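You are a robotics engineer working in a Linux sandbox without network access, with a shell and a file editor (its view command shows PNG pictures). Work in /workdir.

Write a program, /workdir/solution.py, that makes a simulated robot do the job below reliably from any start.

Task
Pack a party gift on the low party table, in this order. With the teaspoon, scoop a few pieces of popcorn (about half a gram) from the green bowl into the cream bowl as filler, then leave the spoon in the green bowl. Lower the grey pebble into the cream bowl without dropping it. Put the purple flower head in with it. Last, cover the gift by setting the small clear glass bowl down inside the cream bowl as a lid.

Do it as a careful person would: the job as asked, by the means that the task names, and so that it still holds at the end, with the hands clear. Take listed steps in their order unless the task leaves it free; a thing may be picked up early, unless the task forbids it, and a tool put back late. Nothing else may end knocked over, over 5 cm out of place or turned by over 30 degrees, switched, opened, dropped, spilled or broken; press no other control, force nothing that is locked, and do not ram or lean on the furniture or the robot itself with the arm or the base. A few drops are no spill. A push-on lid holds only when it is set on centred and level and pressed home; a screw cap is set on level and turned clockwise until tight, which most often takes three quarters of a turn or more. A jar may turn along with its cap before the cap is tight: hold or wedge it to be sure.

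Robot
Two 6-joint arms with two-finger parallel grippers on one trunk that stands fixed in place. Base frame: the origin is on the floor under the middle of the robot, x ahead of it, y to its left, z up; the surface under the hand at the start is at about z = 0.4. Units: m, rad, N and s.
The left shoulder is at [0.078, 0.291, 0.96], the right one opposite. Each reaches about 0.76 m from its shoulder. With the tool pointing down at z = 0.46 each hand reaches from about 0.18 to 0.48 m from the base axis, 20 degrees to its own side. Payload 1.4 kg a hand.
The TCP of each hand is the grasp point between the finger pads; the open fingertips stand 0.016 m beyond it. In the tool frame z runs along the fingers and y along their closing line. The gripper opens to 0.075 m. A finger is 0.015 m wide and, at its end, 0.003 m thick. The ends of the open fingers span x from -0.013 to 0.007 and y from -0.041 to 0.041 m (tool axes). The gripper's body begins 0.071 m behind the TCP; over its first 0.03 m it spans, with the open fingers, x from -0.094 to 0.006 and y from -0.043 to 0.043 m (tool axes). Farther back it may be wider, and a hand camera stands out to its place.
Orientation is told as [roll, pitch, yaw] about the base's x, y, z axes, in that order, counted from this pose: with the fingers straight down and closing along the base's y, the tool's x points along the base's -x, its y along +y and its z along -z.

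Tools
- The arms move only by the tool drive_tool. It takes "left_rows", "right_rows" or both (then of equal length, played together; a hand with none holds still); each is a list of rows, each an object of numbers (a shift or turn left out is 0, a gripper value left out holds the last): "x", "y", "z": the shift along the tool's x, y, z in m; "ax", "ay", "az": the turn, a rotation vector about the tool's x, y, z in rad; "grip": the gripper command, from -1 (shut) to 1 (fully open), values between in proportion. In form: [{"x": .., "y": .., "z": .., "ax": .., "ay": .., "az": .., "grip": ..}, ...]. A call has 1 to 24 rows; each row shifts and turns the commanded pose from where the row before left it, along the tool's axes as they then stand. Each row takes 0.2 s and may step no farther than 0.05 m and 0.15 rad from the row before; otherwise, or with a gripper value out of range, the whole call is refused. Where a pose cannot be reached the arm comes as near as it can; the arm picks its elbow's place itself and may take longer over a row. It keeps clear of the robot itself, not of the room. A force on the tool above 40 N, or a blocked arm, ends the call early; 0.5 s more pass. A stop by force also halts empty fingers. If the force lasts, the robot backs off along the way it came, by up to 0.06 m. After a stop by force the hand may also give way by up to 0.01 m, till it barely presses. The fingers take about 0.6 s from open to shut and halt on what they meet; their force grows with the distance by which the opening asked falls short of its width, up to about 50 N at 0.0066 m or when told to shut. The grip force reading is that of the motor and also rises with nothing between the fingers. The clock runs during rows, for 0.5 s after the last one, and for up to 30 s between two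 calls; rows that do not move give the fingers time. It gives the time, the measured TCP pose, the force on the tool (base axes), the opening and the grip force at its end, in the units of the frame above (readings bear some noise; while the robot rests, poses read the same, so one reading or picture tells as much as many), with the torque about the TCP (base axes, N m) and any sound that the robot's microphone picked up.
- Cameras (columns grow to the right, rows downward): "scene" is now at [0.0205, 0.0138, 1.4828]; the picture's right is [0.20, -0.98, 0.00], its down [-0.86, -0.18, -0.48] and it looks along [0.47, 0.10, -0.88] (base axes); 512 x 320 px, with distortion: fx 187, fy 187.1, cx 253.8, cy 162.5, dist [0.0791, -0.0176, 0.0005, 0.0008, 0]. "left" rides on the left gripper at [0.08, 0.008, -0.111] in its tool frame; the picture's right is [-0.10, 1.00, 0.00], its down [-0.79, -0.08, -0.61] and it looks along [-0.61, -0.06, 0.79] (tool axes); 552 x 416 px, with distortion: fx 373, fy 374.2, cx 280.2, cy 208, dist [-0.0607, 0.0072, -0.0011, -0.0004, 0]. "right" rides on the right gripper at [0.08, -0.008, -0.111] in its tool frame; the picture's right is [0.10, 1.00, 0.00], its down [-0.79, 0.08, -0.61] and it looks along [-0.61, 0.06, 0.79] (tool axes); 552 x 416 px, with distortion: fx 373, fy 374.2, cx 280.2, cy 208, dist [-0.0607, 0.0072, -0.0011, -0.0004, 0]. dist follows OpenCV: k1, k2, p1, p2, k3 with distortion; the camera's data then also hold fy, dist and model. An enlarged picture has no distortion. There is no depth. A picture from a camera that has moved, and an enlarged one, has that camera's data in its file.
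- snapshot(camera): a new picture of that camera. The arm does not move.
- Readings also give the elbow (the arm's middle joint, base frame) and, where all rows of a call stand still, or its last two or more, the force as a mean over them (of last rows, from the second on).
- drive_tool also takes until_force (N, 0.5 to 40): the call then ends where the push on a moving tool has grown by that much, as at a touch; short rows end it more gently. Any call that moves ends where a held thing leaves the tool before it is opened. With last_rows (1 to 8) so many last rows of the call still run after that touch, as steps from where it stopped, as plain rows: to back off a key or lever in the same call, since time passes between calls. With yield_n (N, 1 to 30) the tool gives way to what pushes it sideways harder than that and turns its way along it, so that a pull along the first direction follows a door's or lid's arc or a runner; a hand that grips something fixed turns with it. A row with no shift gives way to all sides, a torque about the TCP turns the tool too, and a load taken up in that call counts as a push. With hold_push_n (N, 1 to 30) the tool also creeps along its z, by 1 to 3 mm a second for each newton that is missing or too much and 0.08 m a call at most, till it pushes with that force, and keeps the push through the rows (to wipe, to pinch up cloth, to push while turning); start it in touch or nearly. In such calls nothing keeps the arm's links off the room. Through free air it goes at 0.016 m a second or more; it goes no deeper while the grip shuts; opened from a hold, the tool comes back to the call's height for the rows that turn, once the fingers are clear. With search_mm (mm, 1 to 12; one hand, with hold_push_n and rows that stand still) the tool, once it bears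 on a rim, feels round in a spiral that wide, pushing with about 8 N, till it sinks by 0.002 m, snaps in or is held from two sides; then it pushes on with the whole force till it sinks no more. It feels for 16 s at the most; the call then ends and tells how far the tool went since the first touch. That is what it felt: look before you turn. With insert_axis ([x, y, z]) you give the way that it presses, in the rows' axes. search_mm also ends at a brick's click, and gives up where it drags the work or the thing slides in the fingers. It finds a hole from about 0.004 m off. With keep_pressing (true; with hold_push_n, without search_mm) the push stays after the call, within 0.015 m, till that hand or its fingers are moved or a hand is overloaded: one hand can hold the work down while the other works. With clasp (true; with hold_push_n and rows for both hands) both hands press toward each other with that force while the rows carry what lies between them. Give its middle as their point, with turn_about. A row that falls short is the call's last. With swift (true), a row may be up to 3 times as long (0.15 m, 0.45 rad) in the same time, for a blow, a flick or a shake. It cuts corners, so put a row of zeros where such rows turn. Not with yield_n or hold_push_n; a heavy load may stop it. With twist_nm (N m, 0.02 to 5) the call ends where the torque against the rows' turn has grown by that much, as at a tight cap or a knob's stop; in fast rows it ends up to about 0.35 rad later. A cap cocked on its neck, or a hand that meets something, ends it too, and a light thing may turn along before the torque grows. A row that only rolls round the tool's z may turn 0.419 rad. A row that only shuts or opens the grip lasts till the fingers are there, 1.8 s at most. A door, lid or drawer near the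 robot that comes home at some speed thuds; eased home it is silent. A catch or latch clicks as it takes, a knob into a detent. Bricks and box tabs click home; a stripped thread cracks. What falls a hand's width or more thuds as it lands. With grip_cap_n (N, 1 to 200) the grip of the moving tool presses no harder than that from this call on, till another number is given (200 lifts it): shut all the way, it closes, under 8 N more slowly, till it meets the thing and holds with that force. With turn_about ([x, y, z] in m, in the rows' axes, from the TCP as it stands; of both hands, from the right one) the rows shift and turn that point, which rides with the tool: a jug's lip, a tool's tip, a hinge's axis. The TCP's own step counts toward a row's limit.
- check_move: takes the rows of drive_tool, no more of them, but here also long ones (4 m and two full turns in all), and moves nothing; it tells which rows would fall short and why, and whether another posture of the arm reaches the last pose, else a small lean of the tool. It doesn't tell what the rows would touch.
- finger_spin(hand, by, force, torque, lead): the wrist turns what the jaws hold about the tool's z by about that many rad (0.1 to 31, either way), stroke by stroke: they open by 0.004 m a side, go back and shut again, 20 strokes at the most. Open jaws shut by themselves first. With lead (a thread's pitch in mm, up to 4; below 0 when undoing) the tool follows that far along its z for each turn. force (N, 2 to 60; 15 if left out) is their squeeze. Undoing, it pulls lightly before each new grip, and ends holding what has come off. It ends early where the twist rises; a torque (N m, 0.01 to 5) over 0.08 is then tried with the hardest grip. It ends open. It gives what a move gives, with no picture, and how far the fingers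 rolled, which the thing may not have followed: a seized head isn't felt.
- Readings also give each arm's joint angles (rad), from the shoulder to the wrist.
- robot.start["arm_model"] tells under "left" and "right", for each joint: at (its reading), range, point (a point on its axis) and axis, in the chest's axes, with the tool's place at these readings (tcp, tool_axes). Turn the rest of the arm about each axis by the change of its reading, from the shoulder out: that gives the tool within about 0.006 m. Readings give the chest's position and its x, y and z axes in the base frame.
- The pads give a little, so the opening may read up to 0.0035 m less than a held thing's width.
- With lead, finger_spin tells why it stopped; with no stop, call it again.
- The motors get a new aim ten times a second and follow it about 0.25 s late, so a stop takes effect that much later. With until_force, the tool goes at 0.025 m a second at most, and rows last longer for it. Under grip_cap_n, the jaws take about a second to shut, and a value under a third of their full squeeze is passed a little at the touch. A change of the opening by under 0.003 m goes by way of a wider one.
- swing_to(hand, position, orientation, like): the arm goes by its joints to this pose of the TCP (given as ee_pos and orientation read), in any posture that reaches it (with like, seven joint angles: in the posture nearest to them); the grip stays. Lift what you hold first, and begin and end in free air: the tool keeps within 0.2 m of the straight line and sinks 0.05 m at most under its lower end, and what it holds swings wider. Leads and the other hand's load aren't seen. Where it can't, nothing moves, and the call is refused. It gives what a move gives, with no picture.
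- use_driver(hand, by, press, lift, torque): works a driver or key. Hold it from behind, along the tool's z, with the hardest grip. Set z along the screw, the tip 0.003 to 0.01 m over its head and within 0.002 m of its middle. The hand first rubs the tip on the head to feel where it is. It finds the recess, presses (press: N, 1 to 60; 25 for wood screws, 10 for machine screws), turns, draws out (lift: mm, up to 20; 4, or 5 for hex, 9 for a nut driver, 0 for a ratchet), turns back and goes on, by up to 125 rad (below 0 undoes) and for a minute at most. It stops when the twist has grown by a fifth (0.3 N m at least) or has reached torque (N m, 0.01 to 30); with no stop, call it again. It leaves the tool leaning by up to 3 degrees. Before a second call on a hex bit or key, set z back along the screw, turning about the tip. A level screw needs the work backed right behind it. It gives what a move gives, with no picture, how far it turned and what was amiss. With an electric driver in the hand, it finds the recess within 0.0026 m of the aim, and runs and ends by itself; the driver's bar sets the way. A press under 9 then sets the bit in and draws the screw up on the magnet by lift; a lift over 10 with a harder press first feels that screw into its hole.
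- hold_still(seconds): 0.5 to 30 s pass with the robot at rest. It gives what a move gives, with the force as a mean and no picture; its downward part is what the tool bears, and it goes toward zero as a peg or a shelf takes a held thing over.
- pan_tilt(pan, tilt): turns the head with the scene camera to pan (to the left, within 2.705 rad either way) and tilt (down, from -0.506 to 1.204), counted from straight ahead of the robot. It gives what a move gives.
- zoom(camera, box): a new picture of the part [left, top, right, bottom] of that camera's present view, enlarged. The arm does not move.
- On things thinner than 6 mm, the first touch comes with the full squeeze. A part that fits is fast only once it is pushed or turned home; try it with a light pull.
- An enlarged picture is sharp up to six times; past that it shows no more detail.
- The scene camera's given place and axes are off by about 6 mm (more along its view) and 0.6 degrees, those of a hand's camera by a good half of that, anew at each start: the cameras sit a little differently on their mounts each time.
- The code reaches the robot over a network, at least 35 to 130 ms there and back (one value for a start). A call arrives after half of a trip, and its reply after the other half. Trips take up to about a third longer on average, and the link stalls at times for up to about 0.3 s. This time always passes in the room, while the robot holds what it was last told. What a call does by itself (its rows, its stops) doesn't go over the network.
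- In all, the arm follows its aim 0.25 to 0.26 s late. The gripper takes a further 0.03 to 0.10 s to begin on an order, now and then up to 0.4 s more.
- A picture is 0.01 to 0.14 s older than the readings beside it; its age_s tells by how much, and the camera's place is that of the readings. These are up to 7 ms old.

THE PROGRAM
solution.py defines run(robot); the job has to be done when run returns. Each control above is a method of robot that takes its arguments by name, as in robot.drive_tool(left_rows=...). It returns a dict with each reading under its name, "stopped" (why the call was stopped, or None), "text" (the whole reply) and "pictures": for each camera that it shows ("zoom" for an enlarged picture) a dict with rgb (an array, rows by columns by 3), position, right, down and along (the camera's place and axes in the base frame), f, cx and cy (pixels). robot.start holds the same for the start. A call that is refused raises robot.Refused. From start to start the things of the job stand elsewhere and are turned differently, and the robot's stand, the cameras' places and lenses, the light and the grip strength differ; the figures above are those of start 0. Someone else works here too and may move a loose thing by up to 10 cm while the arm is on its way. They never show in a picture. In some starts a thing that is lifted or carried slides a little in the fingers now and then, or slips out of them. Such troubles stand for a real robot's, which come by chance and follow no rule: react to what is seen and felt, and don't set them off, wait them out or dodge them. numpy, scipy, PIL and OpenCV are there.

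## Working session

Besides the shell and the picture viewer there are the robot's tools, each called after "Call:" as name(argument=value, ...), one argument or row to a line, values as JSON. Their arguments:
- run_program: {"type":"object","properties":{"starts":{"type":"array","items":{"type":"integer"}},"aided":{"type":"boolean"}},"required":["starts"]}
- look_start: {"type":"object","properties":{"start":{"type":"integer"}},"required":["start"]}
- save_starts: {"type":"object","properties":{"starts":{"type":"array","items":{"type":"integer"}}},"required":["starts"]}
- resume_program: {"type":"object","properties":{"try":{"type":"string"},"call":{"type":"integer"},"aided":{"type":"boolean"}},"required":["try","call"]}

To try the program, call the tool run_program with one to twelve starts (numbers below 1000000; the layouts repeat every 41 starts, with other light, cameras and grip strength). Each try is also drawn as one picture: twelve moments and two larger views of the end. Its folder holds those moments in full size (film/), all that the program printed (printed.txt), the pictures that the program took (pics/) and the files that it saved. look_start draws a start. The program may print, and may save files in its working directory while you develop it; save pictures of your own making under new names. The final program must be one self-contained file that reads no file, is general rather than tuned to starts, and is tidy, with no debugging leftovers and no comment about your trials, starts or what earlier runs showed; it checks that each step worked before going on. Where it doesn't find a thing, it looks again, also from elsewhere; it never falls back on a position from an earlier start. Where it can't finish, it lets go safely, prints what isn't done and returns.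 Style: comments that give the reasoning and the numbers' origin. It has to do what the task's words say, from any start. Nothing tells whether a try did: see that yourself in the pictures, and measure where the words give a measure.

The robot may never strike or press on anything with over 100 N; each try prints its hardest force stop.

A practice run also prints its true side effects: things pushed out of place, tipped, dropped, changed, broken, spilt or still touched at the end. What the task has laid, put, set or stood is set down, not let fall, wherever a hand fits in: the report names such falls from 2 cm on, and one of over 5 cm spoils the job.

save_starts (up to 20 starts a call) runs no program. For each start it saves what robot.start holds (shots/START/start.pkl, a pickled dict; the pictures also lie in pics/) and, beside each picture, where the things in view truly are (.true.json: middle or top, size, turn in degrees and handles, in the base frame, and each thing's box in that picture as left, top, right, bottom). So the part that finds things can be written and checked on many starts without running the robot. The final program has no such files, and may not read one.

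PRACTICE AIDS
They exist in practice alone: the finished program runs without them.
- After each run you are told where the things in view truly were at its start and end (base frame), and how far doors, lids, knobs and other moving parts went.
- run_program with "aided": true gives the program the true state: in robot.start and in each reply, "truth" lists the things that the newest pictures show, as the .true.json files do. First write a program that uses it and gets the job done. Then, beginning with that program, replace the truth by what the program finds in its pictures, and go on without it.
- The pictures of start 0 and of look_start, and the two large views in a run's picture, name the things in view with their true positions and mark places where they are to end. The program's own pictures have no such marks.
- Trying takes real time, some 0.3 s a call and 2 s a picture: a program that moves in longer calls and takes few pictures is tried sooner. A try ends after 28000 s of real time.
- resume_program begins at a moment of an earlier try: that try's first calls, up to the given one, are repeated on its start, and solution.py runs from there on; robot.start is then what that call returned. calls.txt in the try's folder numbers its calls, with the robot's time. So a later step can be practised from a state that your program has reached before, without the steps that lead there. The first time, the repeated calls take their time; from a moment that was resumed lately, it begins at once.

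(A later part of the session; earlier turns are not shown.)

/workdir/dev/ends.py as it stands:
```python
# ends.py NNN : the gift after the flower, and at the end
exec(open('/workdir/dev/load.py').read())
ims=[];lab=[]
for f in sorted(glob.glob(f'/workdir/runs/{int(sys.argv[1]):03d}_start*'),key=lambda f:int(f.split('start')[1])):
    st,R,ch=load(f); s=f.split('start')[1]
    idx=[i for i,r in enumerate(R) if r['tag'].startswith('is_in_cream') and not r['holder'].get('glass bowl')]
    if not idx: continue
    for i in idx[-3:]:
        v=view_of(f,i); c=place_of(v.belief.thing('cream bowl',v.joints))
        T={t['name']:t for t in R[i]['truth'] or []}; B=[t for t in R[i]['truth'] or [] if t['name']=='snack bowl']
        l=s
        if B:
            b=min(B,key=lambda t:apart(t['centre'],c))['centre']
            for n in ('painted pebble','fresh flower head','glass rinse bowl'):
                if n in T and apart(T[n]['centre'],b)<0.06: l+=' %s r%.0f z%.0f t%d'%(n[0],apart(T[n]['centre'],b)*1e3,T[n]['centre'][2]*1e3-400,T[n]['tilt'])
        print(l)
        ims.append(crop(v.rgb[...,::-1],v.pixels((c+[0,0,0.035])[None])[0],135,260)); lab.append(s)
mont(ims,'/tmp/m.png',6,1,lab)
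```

Call:
run_program(
  starts=[127115,127413,127701,127989,128277,128565,128853,129141,129429,129717,130005,130293],
)

```text
start 127115: the program ran to its end; ended at 430 s after 297 calls; force stops 0; side effects: none; picture: runs/034_start127115/film.png
truly, at the start (base frame, m): teaspoon middle [0.613, -0.235, 0.407], turned 174.0 degrees; snack bowl middle [0.453, -0.099, 0.431], turned -112.0 degrees; snack bowl middle [0.5, 0.08, 0.431], turned 180.0 degrees; painted pebble middle [0.542, 0.239, 0.416], turned 180.0 degrees; fresh flower head middle [0.544, 0.368, 0.406], turned -147.0 degrees; glass rinse bowl middle [0.54, 0.24, 0.42], turned 180.0 degrees; fine paint brush middle [0.399, 0.275, 0.403], turned -1.0 degrees; fine paint brush middle [0.406, 0.277, 0.403], turned -1.0 degrees; fine paint brush middle [0.413, 0.269, 0.403], turned -1.0 degrees; fine paint brush middle [0.421, 0.271, 0.403], turned -1.0 degrees; fine paint brush middle [0.428, 0.273, 0.403], turned 0.0 degrees; fine paint brush middle [0.435, 0.275, 0.403], turned 0.0 degrees; fine paint brush middle [0.442, 0.277, 0.403], turned 0.0 degrees
truly, at the end (base frame, m): teaspoon middle [0.459, -0.129, 0.443], turned 104.0 degrees; snack bowl middle [0.453, -0.099, 0.431], turned -112.0 degrees; snack bowl middle [0.5, 0.08, 0.431], turned 180.0 degrees; fresh flower head middle [0.477, 0.065, 0.428], turned -117.0 degrees; glass rinse bowl middle [0.507, 0.075, 0.456], turned 158.0 degrees; fine paint brush middle [0.399, 0.275, 0.403], turned -1.0 degrees; fine paint brush middle [0.406, 0.277, 0.403], turned -1.0 degrees; fine paint brush middle [0.413, 0.269, 0.403], turned -1.0 degrees; fine paint brush middle [0.421, 0.271, 0.403], turned -1.0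 degrees; fine paint brush middle [0.428, 0.273, 0.403], turned 0.0 degrees; fine paint brush middle [0.435, 0.275, 0.403], turned 0.0 degrees; fine paint brush middle [0.442, 0.277, 0.403], turned 0.0 degrees
truly, parts that move: candle switch slides from 0 (shut) to 9 (open) mm: 9 at the start, 9 to 9 on the way, 9 at the end; flip lid turns from 0 (shut) to 150 (open) degrees: -0 at the start, -0 to -0 on the way, -0 at the end; flip lid turns from 0 (shut) to 150 (open) degrees: -0 at the start, -0 to -0 on the way, -0 at the end; flip lid turns from 0 (shut) to 150 (open) degrees: -0 at the start, -0 to -0 on the way, -0 at the end; flip lid turns from 0 (shut) to 150 (open) degrees: -0 at the start, -0 to -0 on the way, -0 at the end; flip lid turns from 0 (shut) to 150 (open) degrees: -0 at the start, -0 to -0 on the way, -0 at the end
The gift is packed.

start 127413: the program ran to its end; ended at 379 s after 250 calls; force stops 0; side effects: none; picture: runs/034_start127413/film.png
truly, at the start (base frame, m): teaspoon middle [0.318, -0.303, 0.407], turned -9.0 degrees; snack bowl middle [0.347, -0.095, 0.431], turned -165.0 degrees; snack bowl middle [0.424, 0.088, 0.431], turned 84.0 degrees; painted pebble middle [0.442, 0.239, 0.416], turned 180.0 degrees; fresh flower head middle [0.464, 0.359, 0.406], turned 108.0 degrees; glass rinse bowl middle [0.44, 0.24, 0.42], turned 180.0 degrees; fine paint brush middle [0.342, 0.277, 0.403], turned 0.0 degrees; fine paint brush middle [0.335, 0.275, 0.403], turned 0.0 degrees; fine paint brush middle [0.328, 0.273, 0.403], turned 0.0 degrees; fine paint brush middle [0.321, 0.271, 0.403], turned -1.0 degrees; fine paint brush middle [0.313, 0.269, 0.403], turned -1.0 degrees; fine paint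 brush middle [0.306, 0.277, 0.403], turned -1.0 degrees; fine paint brush middle [0.299, 0.275, 0.403], turned -1.0 degrees; glass goblet middle [0.638, 0.099, 0.49], turned 100.0 degrees; flameless candle middle [0.673, -0.066, 0.473], turned -30.0 degrees; large clay pot middle [0.717, 0.243, 0.476], turned 33.0 degrees
truly, at the end (base frame, m): teaspoon middle [0.346, -0.129, 0.444], turned 87.0 degrees; snack bowl middle [0.347, -0.095, 0.431], turned -165.0 degrees; snack bowl middle [0.424, 0.088, 0.431], turned 84.0 degrees; fresh flower head middle [0.412, 0.068, 0.424], turned 169.0 degrees; glass rinse bowl middle [0.43, 0.082, 0.455], turned 140.0 degrees; fine paint brush middle [0.342, 0.277, 0.403], turned 0.0 degrees; fine paint brush middle [0.335, 0.275, 0.403], turned 0.0 degrees; fine paint brush middle [0.306, 0.277, 0.403], turned -1.0 degrees; fine paint brush middle [0.328, 0.273, 0.403], turned 0.0 degrees; fine paint brush middle [0.321, 0.271, 0.403], turned -1.0 degrees; fine paint brush middle [0.299, 0.275, 0.403], turned -1.0 degrees; fine paint brush middle [0.313, 0.269, 0.403], turned -1.0 degrees
truly, parts that move: candle switch slides from 0 (shut) to 9 (open) mm: 9 at the start, 9 to 9 on the way, 9 at the end
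The gift is packed.

start 127701: the program ran to its end; ended at 549 s after 380 calls; force stops 0; side effects: none; picture: runs/034_start127701/film.png
truly, at the start (base frame, m): teaspoon middle [0.583, -0.321, 0.407], turned -108.0 degrees; snack bowl middle [0.406, -0.146, 0.431], turned -161.0 degrees; snack bowl middle [0.368, 0.039, 0.431], turned 4.0 degrees; painted pebble middle [0.492, 0.189, 0.416], turned 180.0 degrees; fresh flower head middle [0.614, 0.248, 0.406], turned 164.0 degrees; glass rinse bowl middle [0.49, 0.19, 0.42], turned 180.0 degrees; fine paint brush middle [0.392, 0.227, 0.403], turned 0.0 degrees; fine paint brush middle [0.385, 0.225, 0.403], turned 0.0 degrees; fine paint brush middle [0.378, 0.223, 0.403], turned 0.0 degrees; fine paint brush middle [0.371, 0.221, 0.403], turned -1.0 degrees; fine paint brush middle [0.363, 0.219, 0.403], turned -1.0 degrees; fine paint brush middle [0.356, 0.227, 0.403], turned -1.0 degrees; fine paint brush middle [0.349, 0.225, 0.403], turned -1.0 degrees; glass goblet middle [0.688, 0.049, 0.49], turned 100.0 degrees; large clay pot middle [0.767, 0.193, 0.476], turned 33.0 degrees
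truly, at the end (base frame, m): teaspoon middle [0.401, -0.179, 0.444], turned 85.0 degrees; snack bowl middle [0.406, -0.146, 0.431], turned -161.0 degrees; snack bowl middle [0.368, 0.039, 0.431], turned 4.0 degrees; fresh flower head middle [0.342, 0.031, 0.427], turned -145.0 degrees; glass rinse bowl middle [0.376, 0.035, 0.456], turned 128.0 degrees; fine paint brush middle [0.356, 0.227, 0.403], turned -1.0 degrees; fine paint brush middle [0.349, 0.225, 0.403], turned -1.0 degrees; fine paint brush middle [0.392, 0.227, 0.403], turned 0.0 degrees; fine paint brush middle [0.385, 0.225, 0.403], turned 0.0 degrees; fine paint brush middle [0.378, 0.223, 0.403], turned 0.0 degrees; fine paint brush middle [0.371, 0.221, 0.403], turned -1.0 degrees; fine paint brush middle [0.363, 0.219, 0.403], turned -1.0 degrees
truly, parts that move: candle switch slides from 0 (shut) to 9 (open) mm: 9 at the start, 9 to 9 on the way, 9 at the end; flip lid turns from 0 (shut) to 150 (open) degrees: -0 at the start, -0 to -0 on the way, -0 at the end; flip lid turns from 0 (shut) to 150 (open) degrees: -0 at the start, -0 to -0 on the way, -0 at the end; flip lid turns from 0 (shut) to 150 (open) degrees: -0 at the start, -0 to -0 on the way, -0 at the end; flip lid turns from 0 (shut) to 150 (open) degrees: -0 at the start, -0 to -0 on the way, -0 at the end; flip lid turns from 0 (shut) to 150 (open) degrees: -0 at the start, -0 to -0 on the way, -0 at the end
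The gift is packed.

start 127989: the program ran to its end; ended at 408 s after 282 calls; force stops 0; side effects: none; picture: runs/034_start127989/film.png
truly, at the start (base frame, m): teaspoon middle [0.362, -0.321, 0.407], turned -176.0 degrees; snack bowl middle [0.36, -0.102, 0.431], turned -85.0 degrees; snack bowl middle [0.41, 0.076, 0.431], turned -90.0 degrees; painted pebble middle [0.441, 0.24, 0.416], turned 180.0 degrees; fresh flower head middle [0.558, 0.287, 0.406], turned 136.0 degrees; glass rinse bowl middle [0.44, 0.24, 0.42], turned 180.0 degrees; fine paint brush middle [0.335, 0.276, 0.403], turned 0.0 degrees; fine paint brush middle [0.328, 0.274, 0.403], turned 0.0 degrees; fine paint brush middle [0.342, 0.278, 0.403], turned 0.0 degrees; fine paint brush middle [0.321, 0.272, 0.403], turned -1.0 degrees; fine paint brush middle [0.313, 0.27, 0.403], turned -1.0 degrees; fine paint brush middle [0.306, 0.278, 0.403], turned -1.0 degrees; fine paint brush middle [0.299, 0.276, 0.403], turned -1.0 degrees; glass goblet middle [0.638, 0.099, 0.49], turned 100.0 degrees; flameless candle middle [0.673, -0.066, 0.473], turned -30.0 degrees; candle switch middle [0.659, -0.091, 0.424], slid to 0.009 (shut 0.0, open 0.009)
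truly, at the end (base frame, m): teaspoon middle [0.348, -0.137, 0.445], turned 83.0 degrees; snack bowl middle [0.36, -0.102, 0.431], turned -85.0 degrees; snack bowl middle [0.41, 0.076, 0.431], turned -90.0 degrees; fresh flower head middle [0.386, 0.07, 0.426], turned 122.0 degrees; glass rinse bowl middle [0.415, 0.068, 0.457], turned 147.0 degrees; fine paint brush middle [0.342, 0.278, 0.403], turned 0.0 degrees; fine paint brush middle [0.335, 0.276, 0.403], turned 0.0 degrees; fine paint brush middle [0.306, 0.278, 0.403], turned -1.0 degrees; fine paint brush middle [0.328, 0.274, 0.403], turned 0.0 degrees; fine paint brush middle [0.321, 0.272, 0.403], turned -1.0 degrees; fine paint brush middle [0.299, 0.276, 0.403], turned -1.0 degrees; fine paint brush middle [0.313, 0.27, 0.403], turned -1.0 degrees
truly, parts that move: candle switch slides from 0 (shut) to 9 (open) mm: 9 at the start, 9 to 9 on the way, 9 at the end; flip lid turns from 0 (shut) to 150 (open) degrees: -0 at the start, -0 to -0 on the way, -0 at the end
The gift is packed.

start 128277: the program ran to its end; ended at 347 s after 254 calls; force stops 0; side effects: none; picture: runs/034_start128277/film.png
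truly, at the start (base frame, m): teaspoon middle [0.54, -0.282, 0.407], turned 92.0 degrees; snack bowl middle [0.388, -0.154, 0.431], turned -106.0 degrees; snack bowl middle [0.387, 0.034, 0.431], turned -82.0 degrees; painted pebble middle [0.441, 0.19, 0.416], turned 180.0 degrees; fresh flower head middle [0.552, 0.223, 0.406], turned -82.0 degrees; glass rinse bowl middle [0.44, 0.19, 0.42], turned 180.0 degrees; fine paint brush middle [0.342, 0.228, 0.403], turned 0.0 degrees; fine paint brush middle [0.335, 0.226, 0.403], turned 0.0 degrees; fine paint brush middle [0.328, 0.224, 0.403], turned 0.0 degrees; fine paint brush middle [0.321, 0.222, 0.403], turned -1.0 degrees; fine paint brush middle [0.313, 0.22, 0.403], turned -1.0 degrees; fine paint brush middle [0.306, 0.228, 0.403], turned -1.0 degrees; fine paint brush middle [0.299, 0.226, 0.403], turned -1.0 degrees; glass goblet middle [0.638, 0.049, 0.49], turned 100.0 degrees; flameless candle middle [0.673, -0.116, 0.473], turned -30.0 degrees; flip lid middle [0.76, -0.158, 0.548], turned to -0.0 degrees (shut 0.0, open 150.0)
truly, at the end (base frame, m): teaspoon middle [0.381, -0.18, 0.442], turned 75.0 degrees; snack bowl middle [0.388, -0.154, 0.431], turned -106.0 degrees; snack bowl middle [0.386, 0.034, 0.431], turned -82.0 degrees; glass rinse bowl middle [0.39, 0.035, 0.448], turned 152.0 degrees; fine paint brush middle [0.342, 0.228, 0.403], turned 0.0 degrees; fine paint brush middle [0.335, 0.226, 0.403], turned 0.0 degrees; fine paint brush middle [0.306, 0.228, 0.403], turned -1.0 degrees; fine paint brush middle [0.328, 0.224, 0.403], turned 0.0 degrees; fine paint brush middle [0.299, 0.226, 0.403], turned -1.0 degrees; fine paint brush middle [0.321, 0.222, 0.403], turned -1.0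 degrees; fine paint brush middle [0.313, 0.22, 0.403], turned -1.0 degrees
truly, parts that move: flip lid turns from 0 (shut) to 150 (open) degrees: -0 at the start, -0 to -0 on the way, -0 at the end; flip lid turns from 0 (shut) to 150 (open) degrees: -0 at the start, -0 to -0 on the way, -0 at the end; flip lid turns from 0 (shut) to 150 (open) degrees: -0 at the start, -0 to -0 on the way, -0 at the end; candle switch slides from 0 (shut) to 9 (open) mm: 9 at the start, 9 to 9 on the way, 9 at the end; flip lid turns from 0 (shut) to 150 (open) degrees: -0 at the start, -0 to -0 on the way, -0 at the end; flip lid turns from 0 (shut) to 150 (open) degrees: -0 at the start, -0 to -0 on the way, -0 at the end; flip lid turns from 0 (shut) to 150 (open) degrees: -0 at the start, -0 to -0 on the way, -0 at the end
The cream bowl has 6 pieces of popcorn instead of 3.
The gift is packed.

start 128565: the program ran to its end; ended at 481 s after 352 calls; force stops 0; side effects: none; picture: runs/034_start128565/film.png
truly, at the start (base frame, m): teaspoon middle [0.561, -0.242, 0.407], turned -77.0 degrees; snack bowl middle [0.436, -0.097, 0.431], turned -10.0 degrees; snack bowl middle [0.5, 0.08, 0.431], turned -180.0 degrees; painted pebble middle [0.541, 0.24, 0.416], turned 180.0 degrees; fresh flower head middle [0.542, 0.345, 0.406], turned 64.0 degrees; glass rinse bowl middle [0.54, 0.24, 0.42], turned 180.0 degrees; fine paint brush middle [0.399, 0.276, 0.403], turned -1.0 degrees; fine paint brush middle [0.413, 0.27, 0.403], turned -1.0 degrees; fine paint brush middle [0.406, 0.278, 0.403], turned -1.0 degrees; fine paint brush middle [0.421, 0.272, 0.403], turned -1.0 degrees; fine paint brush middle [0.428, 0.274, 0.403], turned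 0.0 degrees; fine paint brush middle [0.435, 0.276, 0.403], turned 0.0 degrees; fine paint brush middle [0.442, 0.278, 0.403], turned 0.0 degrees; glass goblet middle [0.738, 0.099, 0.49], turned 100.0 degrees
truly, at the end (base frame, m): teaspoon middle [0.438, -0.125, 0.442], turned 87.0 degrees; snack bowl middle [0.436, -0.097, 0.431], turned -10.0 degrees; snack bowl middle [0.501, 0.08, 0.431], turned -180.0 degrees; fresh flower head middle [0.478, 0.063, 0.425], turned 102.0 degrees; glass rinse bowl middle [0.506, 0.076, 0.448], turned 146.0 degrees; fine paint brush middle [0.399, 0.276, 0.403], turned -1.0 degrees; fine paint brush middle [0.406, 0.278, 0.403], turned -1.0 degrees; fine paint brush middle [0.413, 0.27, 0.403], turned -1.0 degrees; fine paint brush middle [0.421, 0.272, 0.403], turned -1.0 degrees; fine paint brush middle [0.428, 0.274, 0.403], turned 0.0 degrees; fine paint brush middle [0.435, 0.276, 0.403], turned 0.0 degrees; fine paint brush middle [0.442, 0.278, 0.403], turned 0.0 degrees
truly, parts that move: candle switch slides from 0 (shut) to 9 (open) mm: 9 at the start, 9 to 9 on the way, 9 at the end; flip lid turns from 0 (shut) to 150 (open) degrees: -0 at the start, -0 to -0 on the way, -0 at the end; flip lid turns from 0 (shut) to 150 (open) degrees: -0 at the start, -0 to -0 on the way, -0 at the end; flip lid turns from 0 (shut) to 150 (open) degrees: -0 at the start, -0 to -0 on the way, -0 at the end; flip lid turns from 0 (shut) to 150 (open) degrees: -0 at the start, -0 to -0 on the way, -0 at the end; flip lid turns from 0 (shut) to 150 (open) degrees: -0 at the start, -0 to -0 on the way, -0 at the end
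The gift is packed.

start 128853: the program ran to its end; ended at 345 s after 234 calls; force stops 0; side effects: none; picture: runs/034_start128853/film.png
truly, at the start (base frame, m): teaspoon middle [0.372, -0.34, 0.407], turned -73.0 degrees; snack bowl middle [0.448, -0.134, 0.431], turned -2.0 degrees; snack bowl middle [0.45, 0.03, 0.431], turned 180.0 degrees; painted pebble middle [0.492, 0.189, 0.416], turned 180.0 degrees; fresh flower head middle [0.504, 0.315, 0.406], turned -99.0 degrees; glass rinse bowl middle [0.49, 0.19, 0.42], turned 180.0 degrees; fine paint brush middle [0.392, 0.227, 0.403], turned 0.0 degrees; fine paint brush middle [0.385, 0.225, 0.403], turned 0.0 degrees; fine paint brush middle [0.378, 0.223, 0.403], turned 0.0 degrees; fine paint brush middle [0.371, 0.221, 0.403], turned -1.0 degrees; fine paint brush middle [0.363, 0.219, 0.403], turned -1.0 degrees; fine paint brush middle [0.356, 0.227, 0.403], turned -1.0 degrees; fine paint brush middle [0.349, 0.225, 0.403], turned -1.0 degrees; glass goblet middle [0.688, 0.049, 0.49], turned 100.0 degrees; large clay pot middle [0.767, 0.193, 0.476], turned 33.0 degrees; flameless candle middle [0.723, -0.116, 0.473], turned -30.0 degrees
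truly, at the end (base frame, m): teaspoon middle [0.436, -0.166, 0.444], turned 75.0 degrees; snack bowl middle [0.448, -0.134, 0.431], turned -2.0 degrees; snack bowl middle [0.451, 0.029, 0.431], turned -180.0 degrees; glass rinse bowl middle [0.451, 0.025, 0.447], turned 151.0 degrees; fine paint brush middle [0.356, 0.227, 0.403], turned -1.0 degrees; fine paint brush middle [0.349, 0.225, 0.403], turned -1.0 degrees; fine paint brush middle [0.392, 0.227, 0.403], turned 0.0 degrees; fine paint brush middle [0.385, 0.225, 0.403], turned 0.0 degrees; fine paint brush middle [0.378, 0.223, 0.403], turned 0.0 degrees; fine paint brush middle [0.371, 0.221, 0.403], turned -1.0 degrees; fine paint brush middle [0.363, 0.219, 0.403], turned -1.0 degrees
truly, parts that move: candle switch slides from 0 (shut) to 9 (open) mm: 9 at the start, 9 to 9 on the way, 9 at the end; flip lid turns from 0 (shut) to 150 (open) degrees: -0 at the start, -0 to -0 on the way, -0 at the end; flip lid turns from 0 (shut) to 150 (open) degrees: -0 at the start, -0 to -0 on the way, -0 at the end; flip lid turns from 0 (shut) to 150 (open) degrees: -0 at the start, -0 to -0 on the way, -0 at the end; flip lid turns from 0 (shut) to 150 (open) degrees: -0 at the start, -0 to -0 on the way, -0 at the end; flip lid turns from 0 (shut) to 150 (open) degrees: -0 at the start, -0 to -0 on the way, -0 at the end
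The gift is packed.

start 129141: the program ran to its end; ended at 542 s after 352 calls; force stops 0; side effects: none; picture: runs/034_start129141/film.png
truly, at the start (base frame, m): teaspoon middle [0.404, -0.356, 0.407], turned 37.0 degrees; snack bowl middle [0.448, -0.149, 0.431], turned -61.0 degrees; snack bowl middle [0.429, 0.039, 0.431], turned 1.0 degrees; painted pebble middle [0.491, 0.19, 0.416], turned 180.0 degrees; fresh flower head middle [0.611, 0.255, 0.406], turned -74.0 degrees; glass rinse bowl middle [0.49, 0.19, 0.42], turned 180.0 degrees; fine paint brush middle [0.392, 0.228, 0.403], turned 0.0 degrees; fine paint brush middle [0.385, 0.226, 0.403], turned 0.0 degrees; fine paint brush middle [0.378, 0.224, 0.403], turned 0.0 degrees; fine paint brush middle [0.371, 0.222, 0.403], turned -1.0 degrees; fine paint brush middle [0.363, 0.22, 0.403], turned -1.0 degrees; fine paint brush middle [0.356, 0.228, 0.403], turned -1.0 degrees; fine paint brush middle [0.349, 0.226, 0.403], turned -1.0 degrees; flameless candle middle [0.723, -0.116, 0.473], turned -30.0 degrees; glass goblet middle [0.688, 0.049, 0.49], turned 100.0 degrees; large clay pot middle [0.767, 0.193, 0.476], turned 33.0 degrees
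truly, at the end (base frame, m): teaspoon middle [0.433, -0.181, 0.444], turned 71.0 degrees; snack bowl middle [0.448, -0.149, 0.431], turned -61.0 degrees; snack bowl middle [0.429, 0.039, 0.431], turned 2.0 degrees; glass rinse bowl middle [0.43, 0.048, 0.447], turned 151.0 degrees; fine paint brush middle [0.356, 0.228, 0.403], turned -1.0 degrees; fine paint brush middle [0.349, 0.226, 0.403], turned -1.0 degrees; fine paint brush middle [0.392, 0.228, 0.403], turned 0.0 degrees; fine paint brush middle [0.385, 0.226, 0.403], turned 0.0 degrees; fine paint brush middle [0.378, 0.224, 0.403], turned 0.0 degrees; fine paint brush middle [0.371, 0.222, 0.403], turned -1.0 degrees; fine paint brush middle [0.363, 0.22, 0.403], turned -1.0 degrees
truly, parts that move: flip lid turns from 0 (shut) to 150 (open) degrees: -0 at the start, -0 to -0 on the way, -0 at the end; candle switch slides from 0 (shut) to 9 (open) mm: 9 at the start, 9 to 9 on the way, 9 at the end; flip lid turns from 0 (shut) to 150 (open) degrees: -0 at the start, -0 to -0 on the way, -0 at the end; flip lid turns from 0 (shut) to 150 (open) degrees: -0 at the start, -0 to -0 on the way, -0 at the end; flip lid turns from 0 (shut) to 150 (open) degrees: -0 at the start, -0 to -0 on the way, -0 at the end; flip lid turns from 0 (shut) to 150 (open) degrees: -0 at the start, -0 to -0 on the way, -0 at the end
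The gift is packed.

start 129429: the program ran to its end; ended at 287 s after 202 calls; force stops 0; side effects: none; picture: runs/034_start129429/film.png
truly, at the start (base frame, m): teaspoon middle [0.53, -0.353, 0.407], turned 21.0 degrees; snack bowl middle [0.503, -0.154, 0.431], turned -108.0 degrees; snack bowl middle [0.5, 0.03, 0.431], turned 180.0 degrees; painted pebble middle [0.542, 0.189, 0.416], turned 180.0 degrees; fresh flower head middle [0.515, 0.295, 0.406], turned -96.0 degrees; glass rinse bowl middle [0.54, 0.19, 0.42], turned 180.0 degrees; fine paint brush middle [0.435, 0.225, 0.403], turned 0.0 degrees; fine paint brush middle [0.428, 0.223, 0.403], turned 0.0 degrees; fine paint brush middle [0.442, 0.227, 0.403], turned 0.0 degrees; fine paint brush middle [0.421, 0.221, 0.403], turned -1.0 degrees; fine paint brush middle [0.406, 0.227, 0.403], turned -1.0 degrees; fine paint brush middle [0.413, 0.219, 0.403], turned -1.0 degrees; fine paint brush middle [0.399, 0.225, 0.403], turned -1.0 degrees
truly, at the end (base frame, m): teaspoon middle [0.512, -0.185, 0.444], turned 111.0 degrees; snack bowl middle [0.503, -0.154, 0.431], turned -108.0 degrees; snack bowl middle [0.502, 0.028, 0.431], turned -180.0 degrees; fresh flower head middle [0.483, 0.031, 0.419], turned -59.0 degrees; glass rinse bowl middle [0.51, 0.026, 0.449], turned 163.0 degrees; fine paint brush middle [0.406, 0.227, 0.403], turned -1.0 degrees; fine paint brush middle [0.399, 0.225, 0.403], turned -1.0 degrees; fine paint brush middle [0.413, 0.219, 0.403], turned -1.0 degrees; fine paint brush middle [0.421, 0.221, 0.403], turned -1.0 degrees; fine paint brush middle [0.428, 0.223, 0.403], turned 0.0 degrees; fine paint brush middle [0.435,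 0.225, 0.403], turned 0.0 degrees; fine paint brush middle [0.442, 0.227, 0.403], turned 0.0 degrees
truly, parts that move: candle switch slides from 0 (shut) to 9 (open) mm: 9 at the start, 9 to 9 on the way, 9 at the end; flip lid turns from 0 (shut) to 150 (open) degrees: -0 at the start, -0 to -0 on the way, -0 at the end; flip lid turns from 0 (shut) to 150 (open) degrees: -0 at the start, -0 to -0 on the way, -0 at the end; flip lid turns from 0 (shut) to 150 (open) degrees: -0 at the start, -0 to -0 on the way, -0 at the end; flip lid turns from 0 (shut) to 150 (open) degrees: -0 at the start, -0 to -0 on the way, -0 at the end; flip lid turns from 0 (shut) to 150 (open) degrees: -0 at the start, -0 to -0 on the way, -0 at the end
The gift is packed.

start 129717: the program ran to its end; ended at 415 s after 296 calls; force stops 0; side effects: none; picture: runs/034_start129717/film.png
truly, at the start (base frame, m): teaspoon middle [0.582, -0.333, 0.407], turned -5.0 degrees; snack bowl middle [0.415, -0.148, 0.431], turned 160.0 degrees; snack bowl middle [0.45, 0.03, 0.431], turned 180.0 degrees; painted pebble middle [0.492, 0.189, 0.416], turned 180.0 degrees; fresh flower head middle [0.601, 0.298, 0.406], turned 172.0 degrees; glass rinse bowl middle [0.49, 0.19, 0.42], turned 180.0 degrees; fine paint brush middle [0.363, 0.219, 0.403], turned -1.0 degrees; fine paint brush middle [0.371, 0.221, 0.403], turned -1.0 degrees; fine paint brush middle [0.378, 0.223, 0.403], turned 0.0 degrees; fine paint brush middle [0.349, 0.225, 0.403], turned -1.0 degrees; fine paint brush middle [0.356, 0.227, 0.403], turned -1.0 degrees; fine paint brush middle [0.385, 0.225, 0.403], turned 0.0 degrees; fine paint brush middle [0.392, 0.227, 0.403], turned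 0.0 degrees; glass goblet middle [0.688, 0.049, 0.49], turned 100.0 degrees
truly, at the end (base frame, m): teaspoon middle [0.401, -0.18, 0.444], turned 75.0 degrees; snack bowl middle [0.415, -0.148, 0.431], turned 160.0 degrees; snack bowl middle [0.452, 0.025, 0.431], turned -179.0 degrees; glass rinse bowl middle [0.456, 0.021, 0.448], turned 129.0 degrees; fine paint brush middle [0.356, 0.227, 0.403], turned -1.0 degrees; fine paint brush middle [0.349, 0.225, 0.403], turned -1.0 degrees; fine paint brush middle [0.392, 0.227, 0.403], turned 0.0 degrees; fine paint brush middle [0.385, 0.225, 0.403], turned 0.0 degrees; fine paint brush middle [0.378, 0.223, 0.403], turned 0.0 degrees; fine paint brush middle [0.371, 0.221, 0.403], turned -1.0 degrees; fine paint brush middle [0.363, 0.219, 0.403], turned -1.0 degrees
truly, parts that move: candle switch slides from 0 (shut) to 9 (open) mm: 9 at the start, 9 to 9 on the way, 9 at the end; flip lid turns from 0 (shut) to 150 (open) degrees: -0 at the start, -0 to -0 on the way, -0 at the end; flip lid turns from 0 (shut) to 150 (open) degrees: -0 at the start, -0 to -0 on the way, -0 at the end; flip lid turns from 0 (shut) to 150 (open) degrees: -0 at the start, -0 to -0 on the way, -0 at the end; flip lid turns from 0 (shut) to 150 (open) degrees: -0 at the start, -0 to -0 on the way, -0 at the end; flip lid turns from 0 (shut) to 150 (open) degrees: -0 at the start, -0 to -0 on the way, -0 at the end
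scoop_popcorn: the fingers missed the spoon
The gift is packed.

start 130005: the program ran to its end; ended at 481 s after 334 calls; force stops 0; side effects: none; picture: runs/034_start130005/film.png
truly, at the start (base frame, m): teaspoon middle [0.394, -0.395, 0.407], turned 153.0 degrees; snack bowl middle [0.448, -0.156, 0.431], turned -35.0 degrees; snack bowl middle [0.468, 0.038, 0.431], turned -94.0 degrees; painted pebble middle [0.492, 0.189, 0.416], turned 180.0 degrees; fresh flower head middle [0.59, 0.306, 0.406], turned 121.0 degrees; glass rinse bowl middle [0.49, 0.19, 0.42], turned 180.0 degrees; fine paint brush middle [0.363, 0.219, 0.403], turned -1.0 degrees; fine paint brush middle [0.371, 0.221, 0.403], turned -1.0 degrees; fine paint brush middle [0.349, 0.225, 0.403], turned -1.0 degrees; fine paint brush middle [0.378, 0.223, 0.403], turned 0.0 degrees; fine paint brush middle [0.356, 0.227, 0.403], turned -1.0 degrees; fine paint brush middle [0.385, 0.225, 0.403], turned 0.0 degrees; fine paint brush middle [0.392, 0.227, 0.403], turned 0.0 degrees; glass goblet middle [0.688, 0.049, 0.49], turned 100.0 degrees
truly, at the end (base frame, m): teaspoon middle [0.434, -0.187, 0.443], turned 71.0 degrees; snack bowl middle [0.448, -0.156, 0.431], turned -35.0 degrees; snack bowl middle [0.468, 0.038, 0.431], turned -94.0 degrees; glass rinse bowl middle [0.473, 0.03, 0.456], turned 141.0 degrees; fine paint brush middle [0.356, 0.227, 0.403], turned -1.0 degrees; fine paint brush middle [0.349, 0.225, 0.403], turned -1.0 degrees; fine paint brush middle [0.392, 0.227, 0.403], turned 0.0 degrees; fine paint brush middle [0.385, 0.225, 0.403], turned 0.0 degrees; fine paint brush middle [0.378, 0.223, 0.403], turned 0.0 degrees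; fine paint brush middle [0.371, 0.221, 0.403], turned -1.0 degrees; fine paint brush middle [0.363, 0.219, 0.403], turned -1.0 degrees
truly, parts that move: candle switch slides from 0 (shut) to 9 (open) mm: 9 at the start, 9 to 9 on the way, 9 at the end; flip lid turns from 0 (shut) to 150 (open) degrees: -0 at the start, -0 to -0 on the way, -0 at the end; flip lid turns from 0 (shut) to 150 (open) degrees: -0 at the start, -0 to -0 on the way, -0 at the end; flip lid turns from 0 (shut) to 150 (open) degrees: -0 at the start, -0 to -0 on the way, -0 at the end; flip lid turns from 0 (shut) to 150 (open) degrees: -0 at the start, -0 to -0 on the way, -0 at the end; flip lid turns from 0 (shut) to 150 (open) degrees: -0 at the start, -0 to -0 on the way, -0 at the end
The gift is packed.

start 130293: the program ran to its end; ended at 461 s after 300 calls; force stops 0; side effects: none; picture: runs/034_start130293/film.png
truly, at the start (base frame, m): teaspoon middle [0.516, -0.278, 0.407], turned 80.0 degrees; snack bowl middle [0.391, -0.15, 0.431], turned -89.0 degrees; snack bowl middle [0.373, 0.043, 0.431], turned 3.0 degrees; painted pebble middle [0.441, 0.19, 0.416], turned 180.0 degrees; fresh flower head middle [0.498, 0.319, 0.406], turned -34.0 degrees; glass rinse bowl middle [0.44, 0.19, 0.42], turned 180.0 degrees; fine paint brush middle [0.342, 0.228, 0.403], turned 0.0 degrees; flameless candle middle [0.673, -0.116, 0.473], turned -30.0 degrees; fine paint brush middle [0.335, 0.226, 0.403], turned 0.0 degrees; fine paint brush middle [0.328, 0.224, 0.403], turned 0.0 degrees; fine paint brush middle [0.321, 0.222, 0.403], turned -1.0 degrees; fine paint brush middle [0.313, 0.22, 0.403], turned -1.0 degrees; fine paint brush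 middle [0.306, 0.228, 0.403], turned -1.0 degrees; fine paint brush middle [0.299, 0.226, 0.403], turned -1.0 degrees; candle switch middle [0.659, -0.141, 0.424], slid to 0.009 (shut 0.0, open 0.009); flip lid middle [0.76, -0.158, 0.548], turned to -0.0 degrees (shut 0.0, open 150.0)
truly, at the end (base frame, m): teaspoon middle [0.379, -0.184, 0.445], turned 74.0 degrees; snack bowl middle [0.391, -0.15, 0.431], turned -89.0 degrees; snack bowl middle [0.373, 0.043, 0.431], turned 3.0 degrees; glass rinse bowl middle [0.38, 0.04, 0.455], turned 149.0 degrees; fine paint brush middle [0.342, 0.228, 0.403], turned 0.0 degrees; fine paint brush middle [0.335, 0.226, 0.403], turned 0.0 degrees; fine paint brush middle [0.306, 0.228, 0.403], turned -1.0 degrees; fine paint brush middle [0.328, 0.224, 0.403], turned 0.0 degrees; fine paint brush middle [0.299, 0.226, 0.403], turned -1.0 degrees; fine paint brush middle [0.321, 0.222, 0.403], turned -1.0 degrees; fine paint brush middle [0.313, 0.22, 0.403], turned -1.0 degrees
truly, parts that move: candle switch slides from 0 (shut) to 9 (open) mm: 9 at the start, 9 to 9 on the way, 9 at the end; flip lid turns from 0 (shut) to 150 (open) degrees: -0 at the start, -0 to -0 on the way, -0 at the end; flip lid turns from 0 (shut) to 150 (open) degrees: -0 at the start, -0 to -0 on the way, -0 at the end; flip lid turns from 0 (shut) to 150 (open) degrees: -0 at the start, -0 to -0 on the way, -0 at the end; flip lid turns from 0 (shut) to 150 (open) degrees: -0 at the start, -0 to -0 on the way, -0 at the end; flip lid turns from 0 (shut) to 150 (open) degrees: -0 at the start, -0 to -0 on the way, -0 at the end
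The gift is packed.
```

```bash
cd /workdir; python3 dev/sum.py 034; python3 dev/ends.py 034; grep -n "COUNT\|>> pour\|>> tip_back\|PIC.*popcorn\|PIC.*spoonful\|PIC.*scoop" runs/034_start128277/log.txt | head -60; cat dev/pop.py dev/sheet.py
```

```text
start127115 shifting_plan w27.3 T-3.9 shifting_plan flatten_spoon w4.6 T-4.1 flatten_spoon w5.5 c0 s4 s3 c3 c3 w39.2 T2.3 c2 w44.7 w5.5 T37.5
start127413 w5.5 c0 s3 c2 s2 s2 s2 s0 c2 s0 c2 s1 c3 c3 w38.9 T-1.4 c3 w44.6 w5.0 T34.7
start127701 shifting_plan draw_in shifting_plan flatten_spoon w4.8 T-5.2 flatten_spoon w5.8 set_down T-2.0 flatten_spoon w5.8 c0 s2 c2 s2 s2 s2 s1 c3 c3 w38.9 T2.9 c3 make_way w2.9 rake_flower T5.3 set_down T-0.7 w46.8 w5.0 T37.2
start127989 shifting_plan w5.3 T-4.0 flatten_spoon w5.9 c0 s3 c2 s2 s1 c3 c3 w38.9 T-2.3 c4 w47.7 w5.1 T39.4
start128277 shifting_plan w4.8 T-4.2 flatten_spoon w5.7 c0 s3 c6 c6 w38.9 T-2.5 c7 w45.4 w2.8 T33.3
start128565 shifting_plan draw_in shifting_plan draw_in shifting_plan flatten_spoon w4.5 T-2.5 flatten_spoon w5.2 set_down T-1.2 flatten_spoon w5.2 c0 s3 c3 c3 w39.8 T0.1 c3 make_way w5.5 set_down T1.5 w45.1 w5.6 T34.6
start128853 w5.7 c0 s2 c2 s0 c2 s1 c3 c3 w38.7 T-5.1 c4 w47.8 w2.7 T32.3
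start129141 w5.6 set_down T-1.7 flatten_spoon w5.8 c0 s1 c1 s0 c1 s1 c2 s1 c3 c3 w38.9 T-3.1 c4 make_way w2.9 rake_flower T9.1 set_down T0.1 w47.2 w4.1 T28.3
start129429 w5.8 c0 s3 c3 c3 w38.9 T29.3 c3 w46.4 w2.9 T30.3
start129717 w0.0 [62.7 pinch_spoon the fingers missed the spoon] flatten_spoon w5.7 c0 s3 c3 c3 w39.1 T-0.1 c3 make_way w2.7 rake_flower T7.4 set_down T-0.9 w46.8 w2.9 T27.2
start130005 shifting_plan w6.3 T-3.5 flatten_spoon w5.6 c0 s2 c1 s1 c2 s1 c3 c3 w38.9 T-4.6 c5 make_way w3.0 rake_flower T7.8 set_down T-0.4 w47.7 w5.2 T34.3
start130293 shifting_plan w4.9 F-8.4 flatten_spoon w5.9 c0 s4 s1 c1 s1 c2 s2 s1 c3 c3 w39.3 T-2.5 c3 w47.3 w2.9 T35.4
127115
127115
127413
127413
127701
127701
127989
127989
128277
128277
128565
128565
128853
128853
129141
129141
129429
129429
129717
129717
130005
130005
130293
130293
130293
145: 130.9 PIC 17 scene scoop_popcorn/popcorn_in_cream
147: 130.9 COUNT popcorn_in_cream 0
148: 130.9 PIC 18 scene scoop_popcorn
161: 151.7 PIC 21 scene scoop_popcorn/popcorn_on_spoon
162: 151.7 COUNT popcorn_on_spoon 3
163: 151.7 >> pour
173: 174.5 PIC 23 scene scoop_popcorn/popcorn_in_cream
175: 174.5 COUNT popcorn_in_cream 6
199: 196.1 PIC 27 scene lower_pebble/popcorn_in_cream
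201: 196.1 COUNT popcorn_in_cream 6
267: 251.9 PIC 33 scene put_flower/popcorn_in_cream
269: 251.9 COUNT popcorn_in_cream 7
# pop.py run[,run] : popcorn counts, drawn
exec(open('/workdir/dev/load.py').read())
ims=[];lab=[]
for run in sys.argv[1].split(','):
    st,R,ch=load(run); last=None
    for i,r in enumerate(R):
        if not r['tag'].endswith(('popcorn_in_cream','popcorn_on_spoon')) or r['cam']!='scene': continue
        if len(sys.argv)>2 and sys.argv[2] not in r['tag']: continue
        w=world_of(run,i); v=view_of(run,i); v.belief=w.belief
        if r['tag'].endswith('cream'):
            w.see(v,'cream bowl'); c=w.place('cream bowl'); P=pieces_in_bowl(v,c); c=c+[0,0,.02]; half=.055
        else:
            c=apply(w.where('spoon'),SPOON_CUP[None])[0]; P=pieces_on_spoon(v,c); half=.04
        if len(P)==0 and 'cream' in r['tag'] and last is None: last=0; continue
        im=v.rgb[...,::-1].copy(); s=v.focal/np.linalg.norm(c-place_of(v.pose()))
        for p in v.pixels(P) if len(P) else []: cv2.circle(im,(int(p[0]),int(p[1])),1,(0,0,255),-1)
        ims.append(crop(im,v.pixels(c[None])[0],half*s,190)); lab.append(f"{run.split('start')[1]}:{i} n={len(P)}")
mont(ims[:64],'/tmp/m.png',8,1.0,lab)
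# sheet.py run tagregex cols scale [cam]
exec(open('/workdir/dev/load.py').read())
import re
ims=[];lab=[]
for run in sys.argv[1].split(','):
    st,R,ch=load(run)
    for i,r in enumerate(R):
        if re.fullmatch(sys.argv[2],r['tag']) and (len(sys.argv)<6 or r['cam'] in sys.argv[5]): ims.append(r['pic']['rgb'][...,::-1].copy()); lab.append(f"{run.split('start')[1]}:{i} {r['tag']}")
mont(ims[:48],'/tmp/m.png',int(sys.argv[3]),float(sys.argv[4]),lab)
```

View /tmp/m.png

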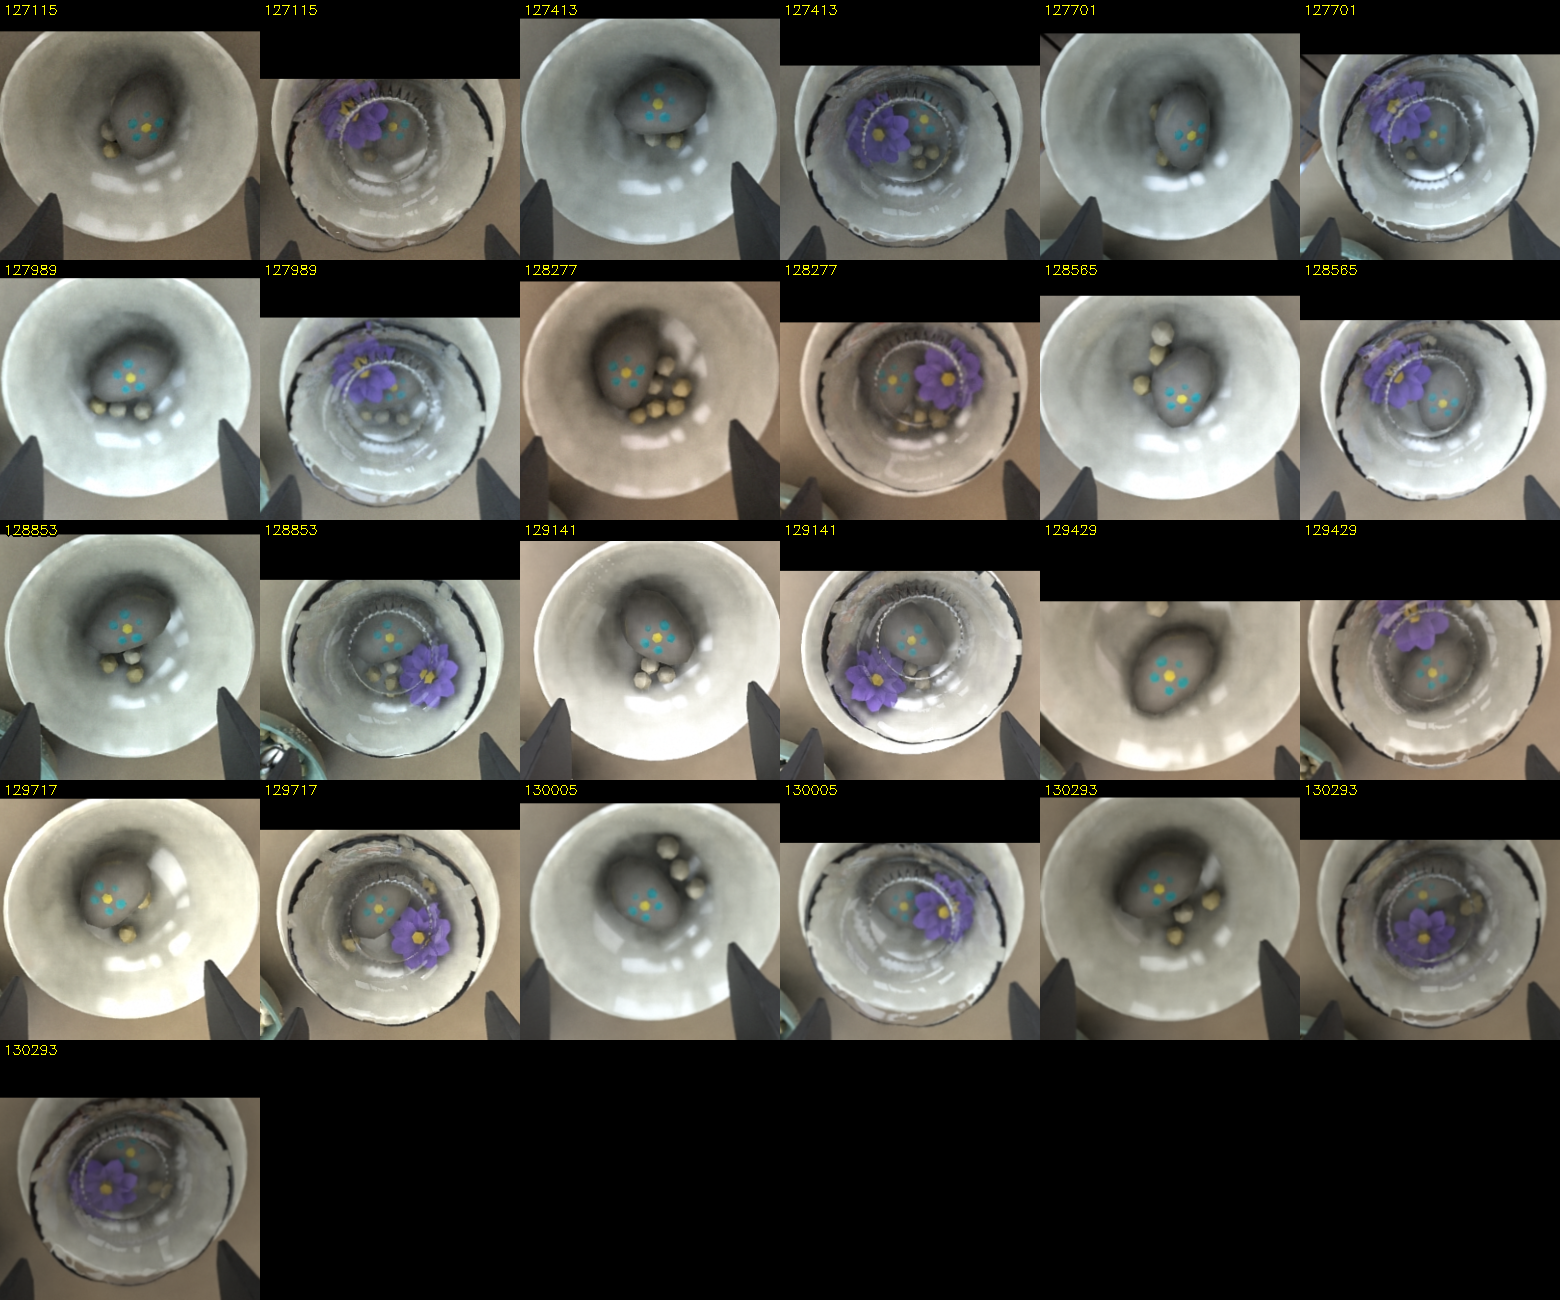

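```bash
cd /workdir; sed -n '/>> lower_pebble/,/>> put_flower/p' runs/034_start129429/log.txt | cut -c1-170 | tail -42; python3 dev/pop.py 034_start128277,034_start127413,034_start127115,034_start127701,034_start127989,034_start130293,034_start130005,034_start129429
```

```text
 143.2 >> has_stayed pebble
 144.2 PIC 26 left take_pebble/has_stayed
 144.2   learn glass bowl ok shown 0.63 share 0.56 d [-2.7  2.8 -3.4] [0.9 0.5 0.1] -> [522.1 182.  400.2] -0
 144.2   learn pebble ok shown 1.00 share 1.00 d [ 0.4  0.4 -1.1] [-0.6 -0.7  0. ] -> [523.1 182.3 403.2] 0
 145.9 l   n4 at [501.  183.5 444.6] err [-1.2  0.7 -1.2] dq [-2  1 -1  6 -7 -5] F [-1.5  0.9  5.7] w 58.0
 146.8 l   n2 at [504.4 183.4 446.8] err [1.8 0.9 0.9] dq [-3 -1 -3  3  1  0] F [ 1.5 -0.3 -4.2] w 58.0
 147.8 l   n2 at [497.3 183.1 443.2] err [-5.2  0.7 -2.9] dq [ 2  4 10 -5  1  3] F [0.  0.9 2.8] w 58.0
 149.4 l   n5 at [504.8 182.8 447.3] err [2.2 0.3 1.4] dq [-3 -3 -4  7 -2  0] F [ 0.5 -1.2 -3.7] w 58.0
 151.0 l   n5 at [517.5 180.4 432.2] err [ 2.7 -2.5  2.3] dq [ 4 -2 -1 -8  5  5] F [-6.5  1.4 11.1] w 58.0
 151.8 l T n1 at [519.4 179.9 431.4] err [ 1.8 -0.6  1.4] dq [ 0 -2 -2  0  0  0] F [-0.8  1.1  2. ] w 58.0
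 152.6 l T n1 at [521.  182.  430.3] err [3.5 1.6 2.3] dq [-3 -3 -2 -3  6 -2] F [-3.4  0.4  5.9] w 58.0
 153.4 l T n1 at [520.7 183.1 428.5] err [3.2 2.7 2.5] dq [-5 -5  3 -6  6 -2] F [-3.8  1.4  7.2] w 58.0
 154.2 l T n1 at [522.4 183.2 427.8] err [4.8 2.7 3.9] dq [ -5  -7   4 -11   9  -2] F [-2.7  1.   6.7] w 58.0
 154.2 TOUCH True tip 11.6 
 156.0 l grip 0 cap 20 -> 38.9 17.6
 157.2 l   n3 at [507.  187.8 425.8] err [-9.1  4.2 -7.5] dq [-2 12  5  7  0 -5] F [ 2.4 -0.4 -5.6] w 38.9
 158.7 l   n5 at [507.6 188.4 477. ] err [1.1 0.1 1.7] dq [-1 -5  2  2  0  0] F [ 2.2 -0.7 -6.1] w 38.9
 158.7 >> over_cream
 161.8 l   n12 at [485.5  23.5 512. ] err [ 2.1 -0.4  1.7] dq [-1 -2 -1 -3  1  0] F [-3.3  2.1  3.5] w 38.5
 161.8 >> has_stayed cream bowl
 162.8 PIC 27 left over_cream/has_stayed
 162.8   learn cream bowl ok shown 0.40 share 0.86 d [-7.2  3.1 -1.2] [ 0.4  0.1 -0.2] -> [483.5  25.1 399.8] -0
 164.7 l   n4 at [484.9  24.1 513.6] err [ 2.  -1.1  3. ] dq [ 1 -8  7 -8  4 -1] F [-3.   1.5  3.7] w 38.5
 166.9 l   n8 at [490.2  30.6 444.4] err [-1.3  1.8 -1.6] dq [-3  2  4 -2 -4 -3] F [-6.3  2.4  6.5] w 38.5
 168.1 l   n3 at [498.4  25.4 452.5] err [ 5.5 -3.3  6. ] dq [  1  -5 -24  27   2   1] F [-4.9  3.   3.1] w 38.5
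 169.9 l   n6 at [486.8  32.2 438.7] err [-5.7  3.6 -8.1] dq [-2 20 -6 -4 -3 -2] F [-5.2  2.2  5.5] w 38.5
 172.1 l   n8 at [487.9  30.6 443. ] err [-4.8  2.  -3.8] dq [ 1  4  4  6  1 -1] F [ 1.6 -0.8 -4.6] w 38.5
 173.5 l   n4 at [499.6  26.4 438.4] err [ 6.7 -2.2  7.3] dq [ -2 -20  16 -15   2   1] F [-6.3  3.   7.1] w 38.5
 174.2 l T n1 at [512.8  18.8 450.5] err [12.8 -7.7 14.6] dq [  2 -23 -12   6   2   2] F [-6.7  2.6 10.4] w 38.5
 174.2 TOUCH True tip 33.6 load 29.3
 174.2 >> let_go
 175.2 l grip 48 cap 200 -> 48.6 0.0
 178.2 l   n12 at [507.3  30.9 494. ] err [-1.4 -2.  -2.7] dq [  3  12 -13   2  -4   0] F [ 7.1 -4.1 -9.4] w 48.6
 178.2 >> is_in_cream pebble
 178.2 >> inspect pebble
 180.6 l   n7 at [486.1  35.6 532. ] err [ 2.7 -0.1  3.2] dq [ -2 -15  20 -18   1  -1] F [-9.6  6.7  7.2] w 48.6
 181.6 l grip 75 cap 200 -> 74.5 0.1
 182.8 PIC 28 left is_in_cream/inspect
 182.8   learn green bowl ok shown 0.44 share 0.95 d [-3.1 -1.2 -0. ] [-0.2  0.2 -0.2] -> [ 487.  -158.7  400.2] -0
 182.8   learn cream bowl ok shown 0.54 share 1.00 d [ 0.6 -1.6 -1.3] [-0.2 -0.1 -0.1] -> [483.6  24.8 399.8] -0
 182.8   learn pebble ok shown 1.00 share 1.00 d [-3.8 -9.8  6.1] [ 12.3  -9.5 -10.3] -> [505.4  12.9 410.6] -81
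 182.8 >> put_flower
```

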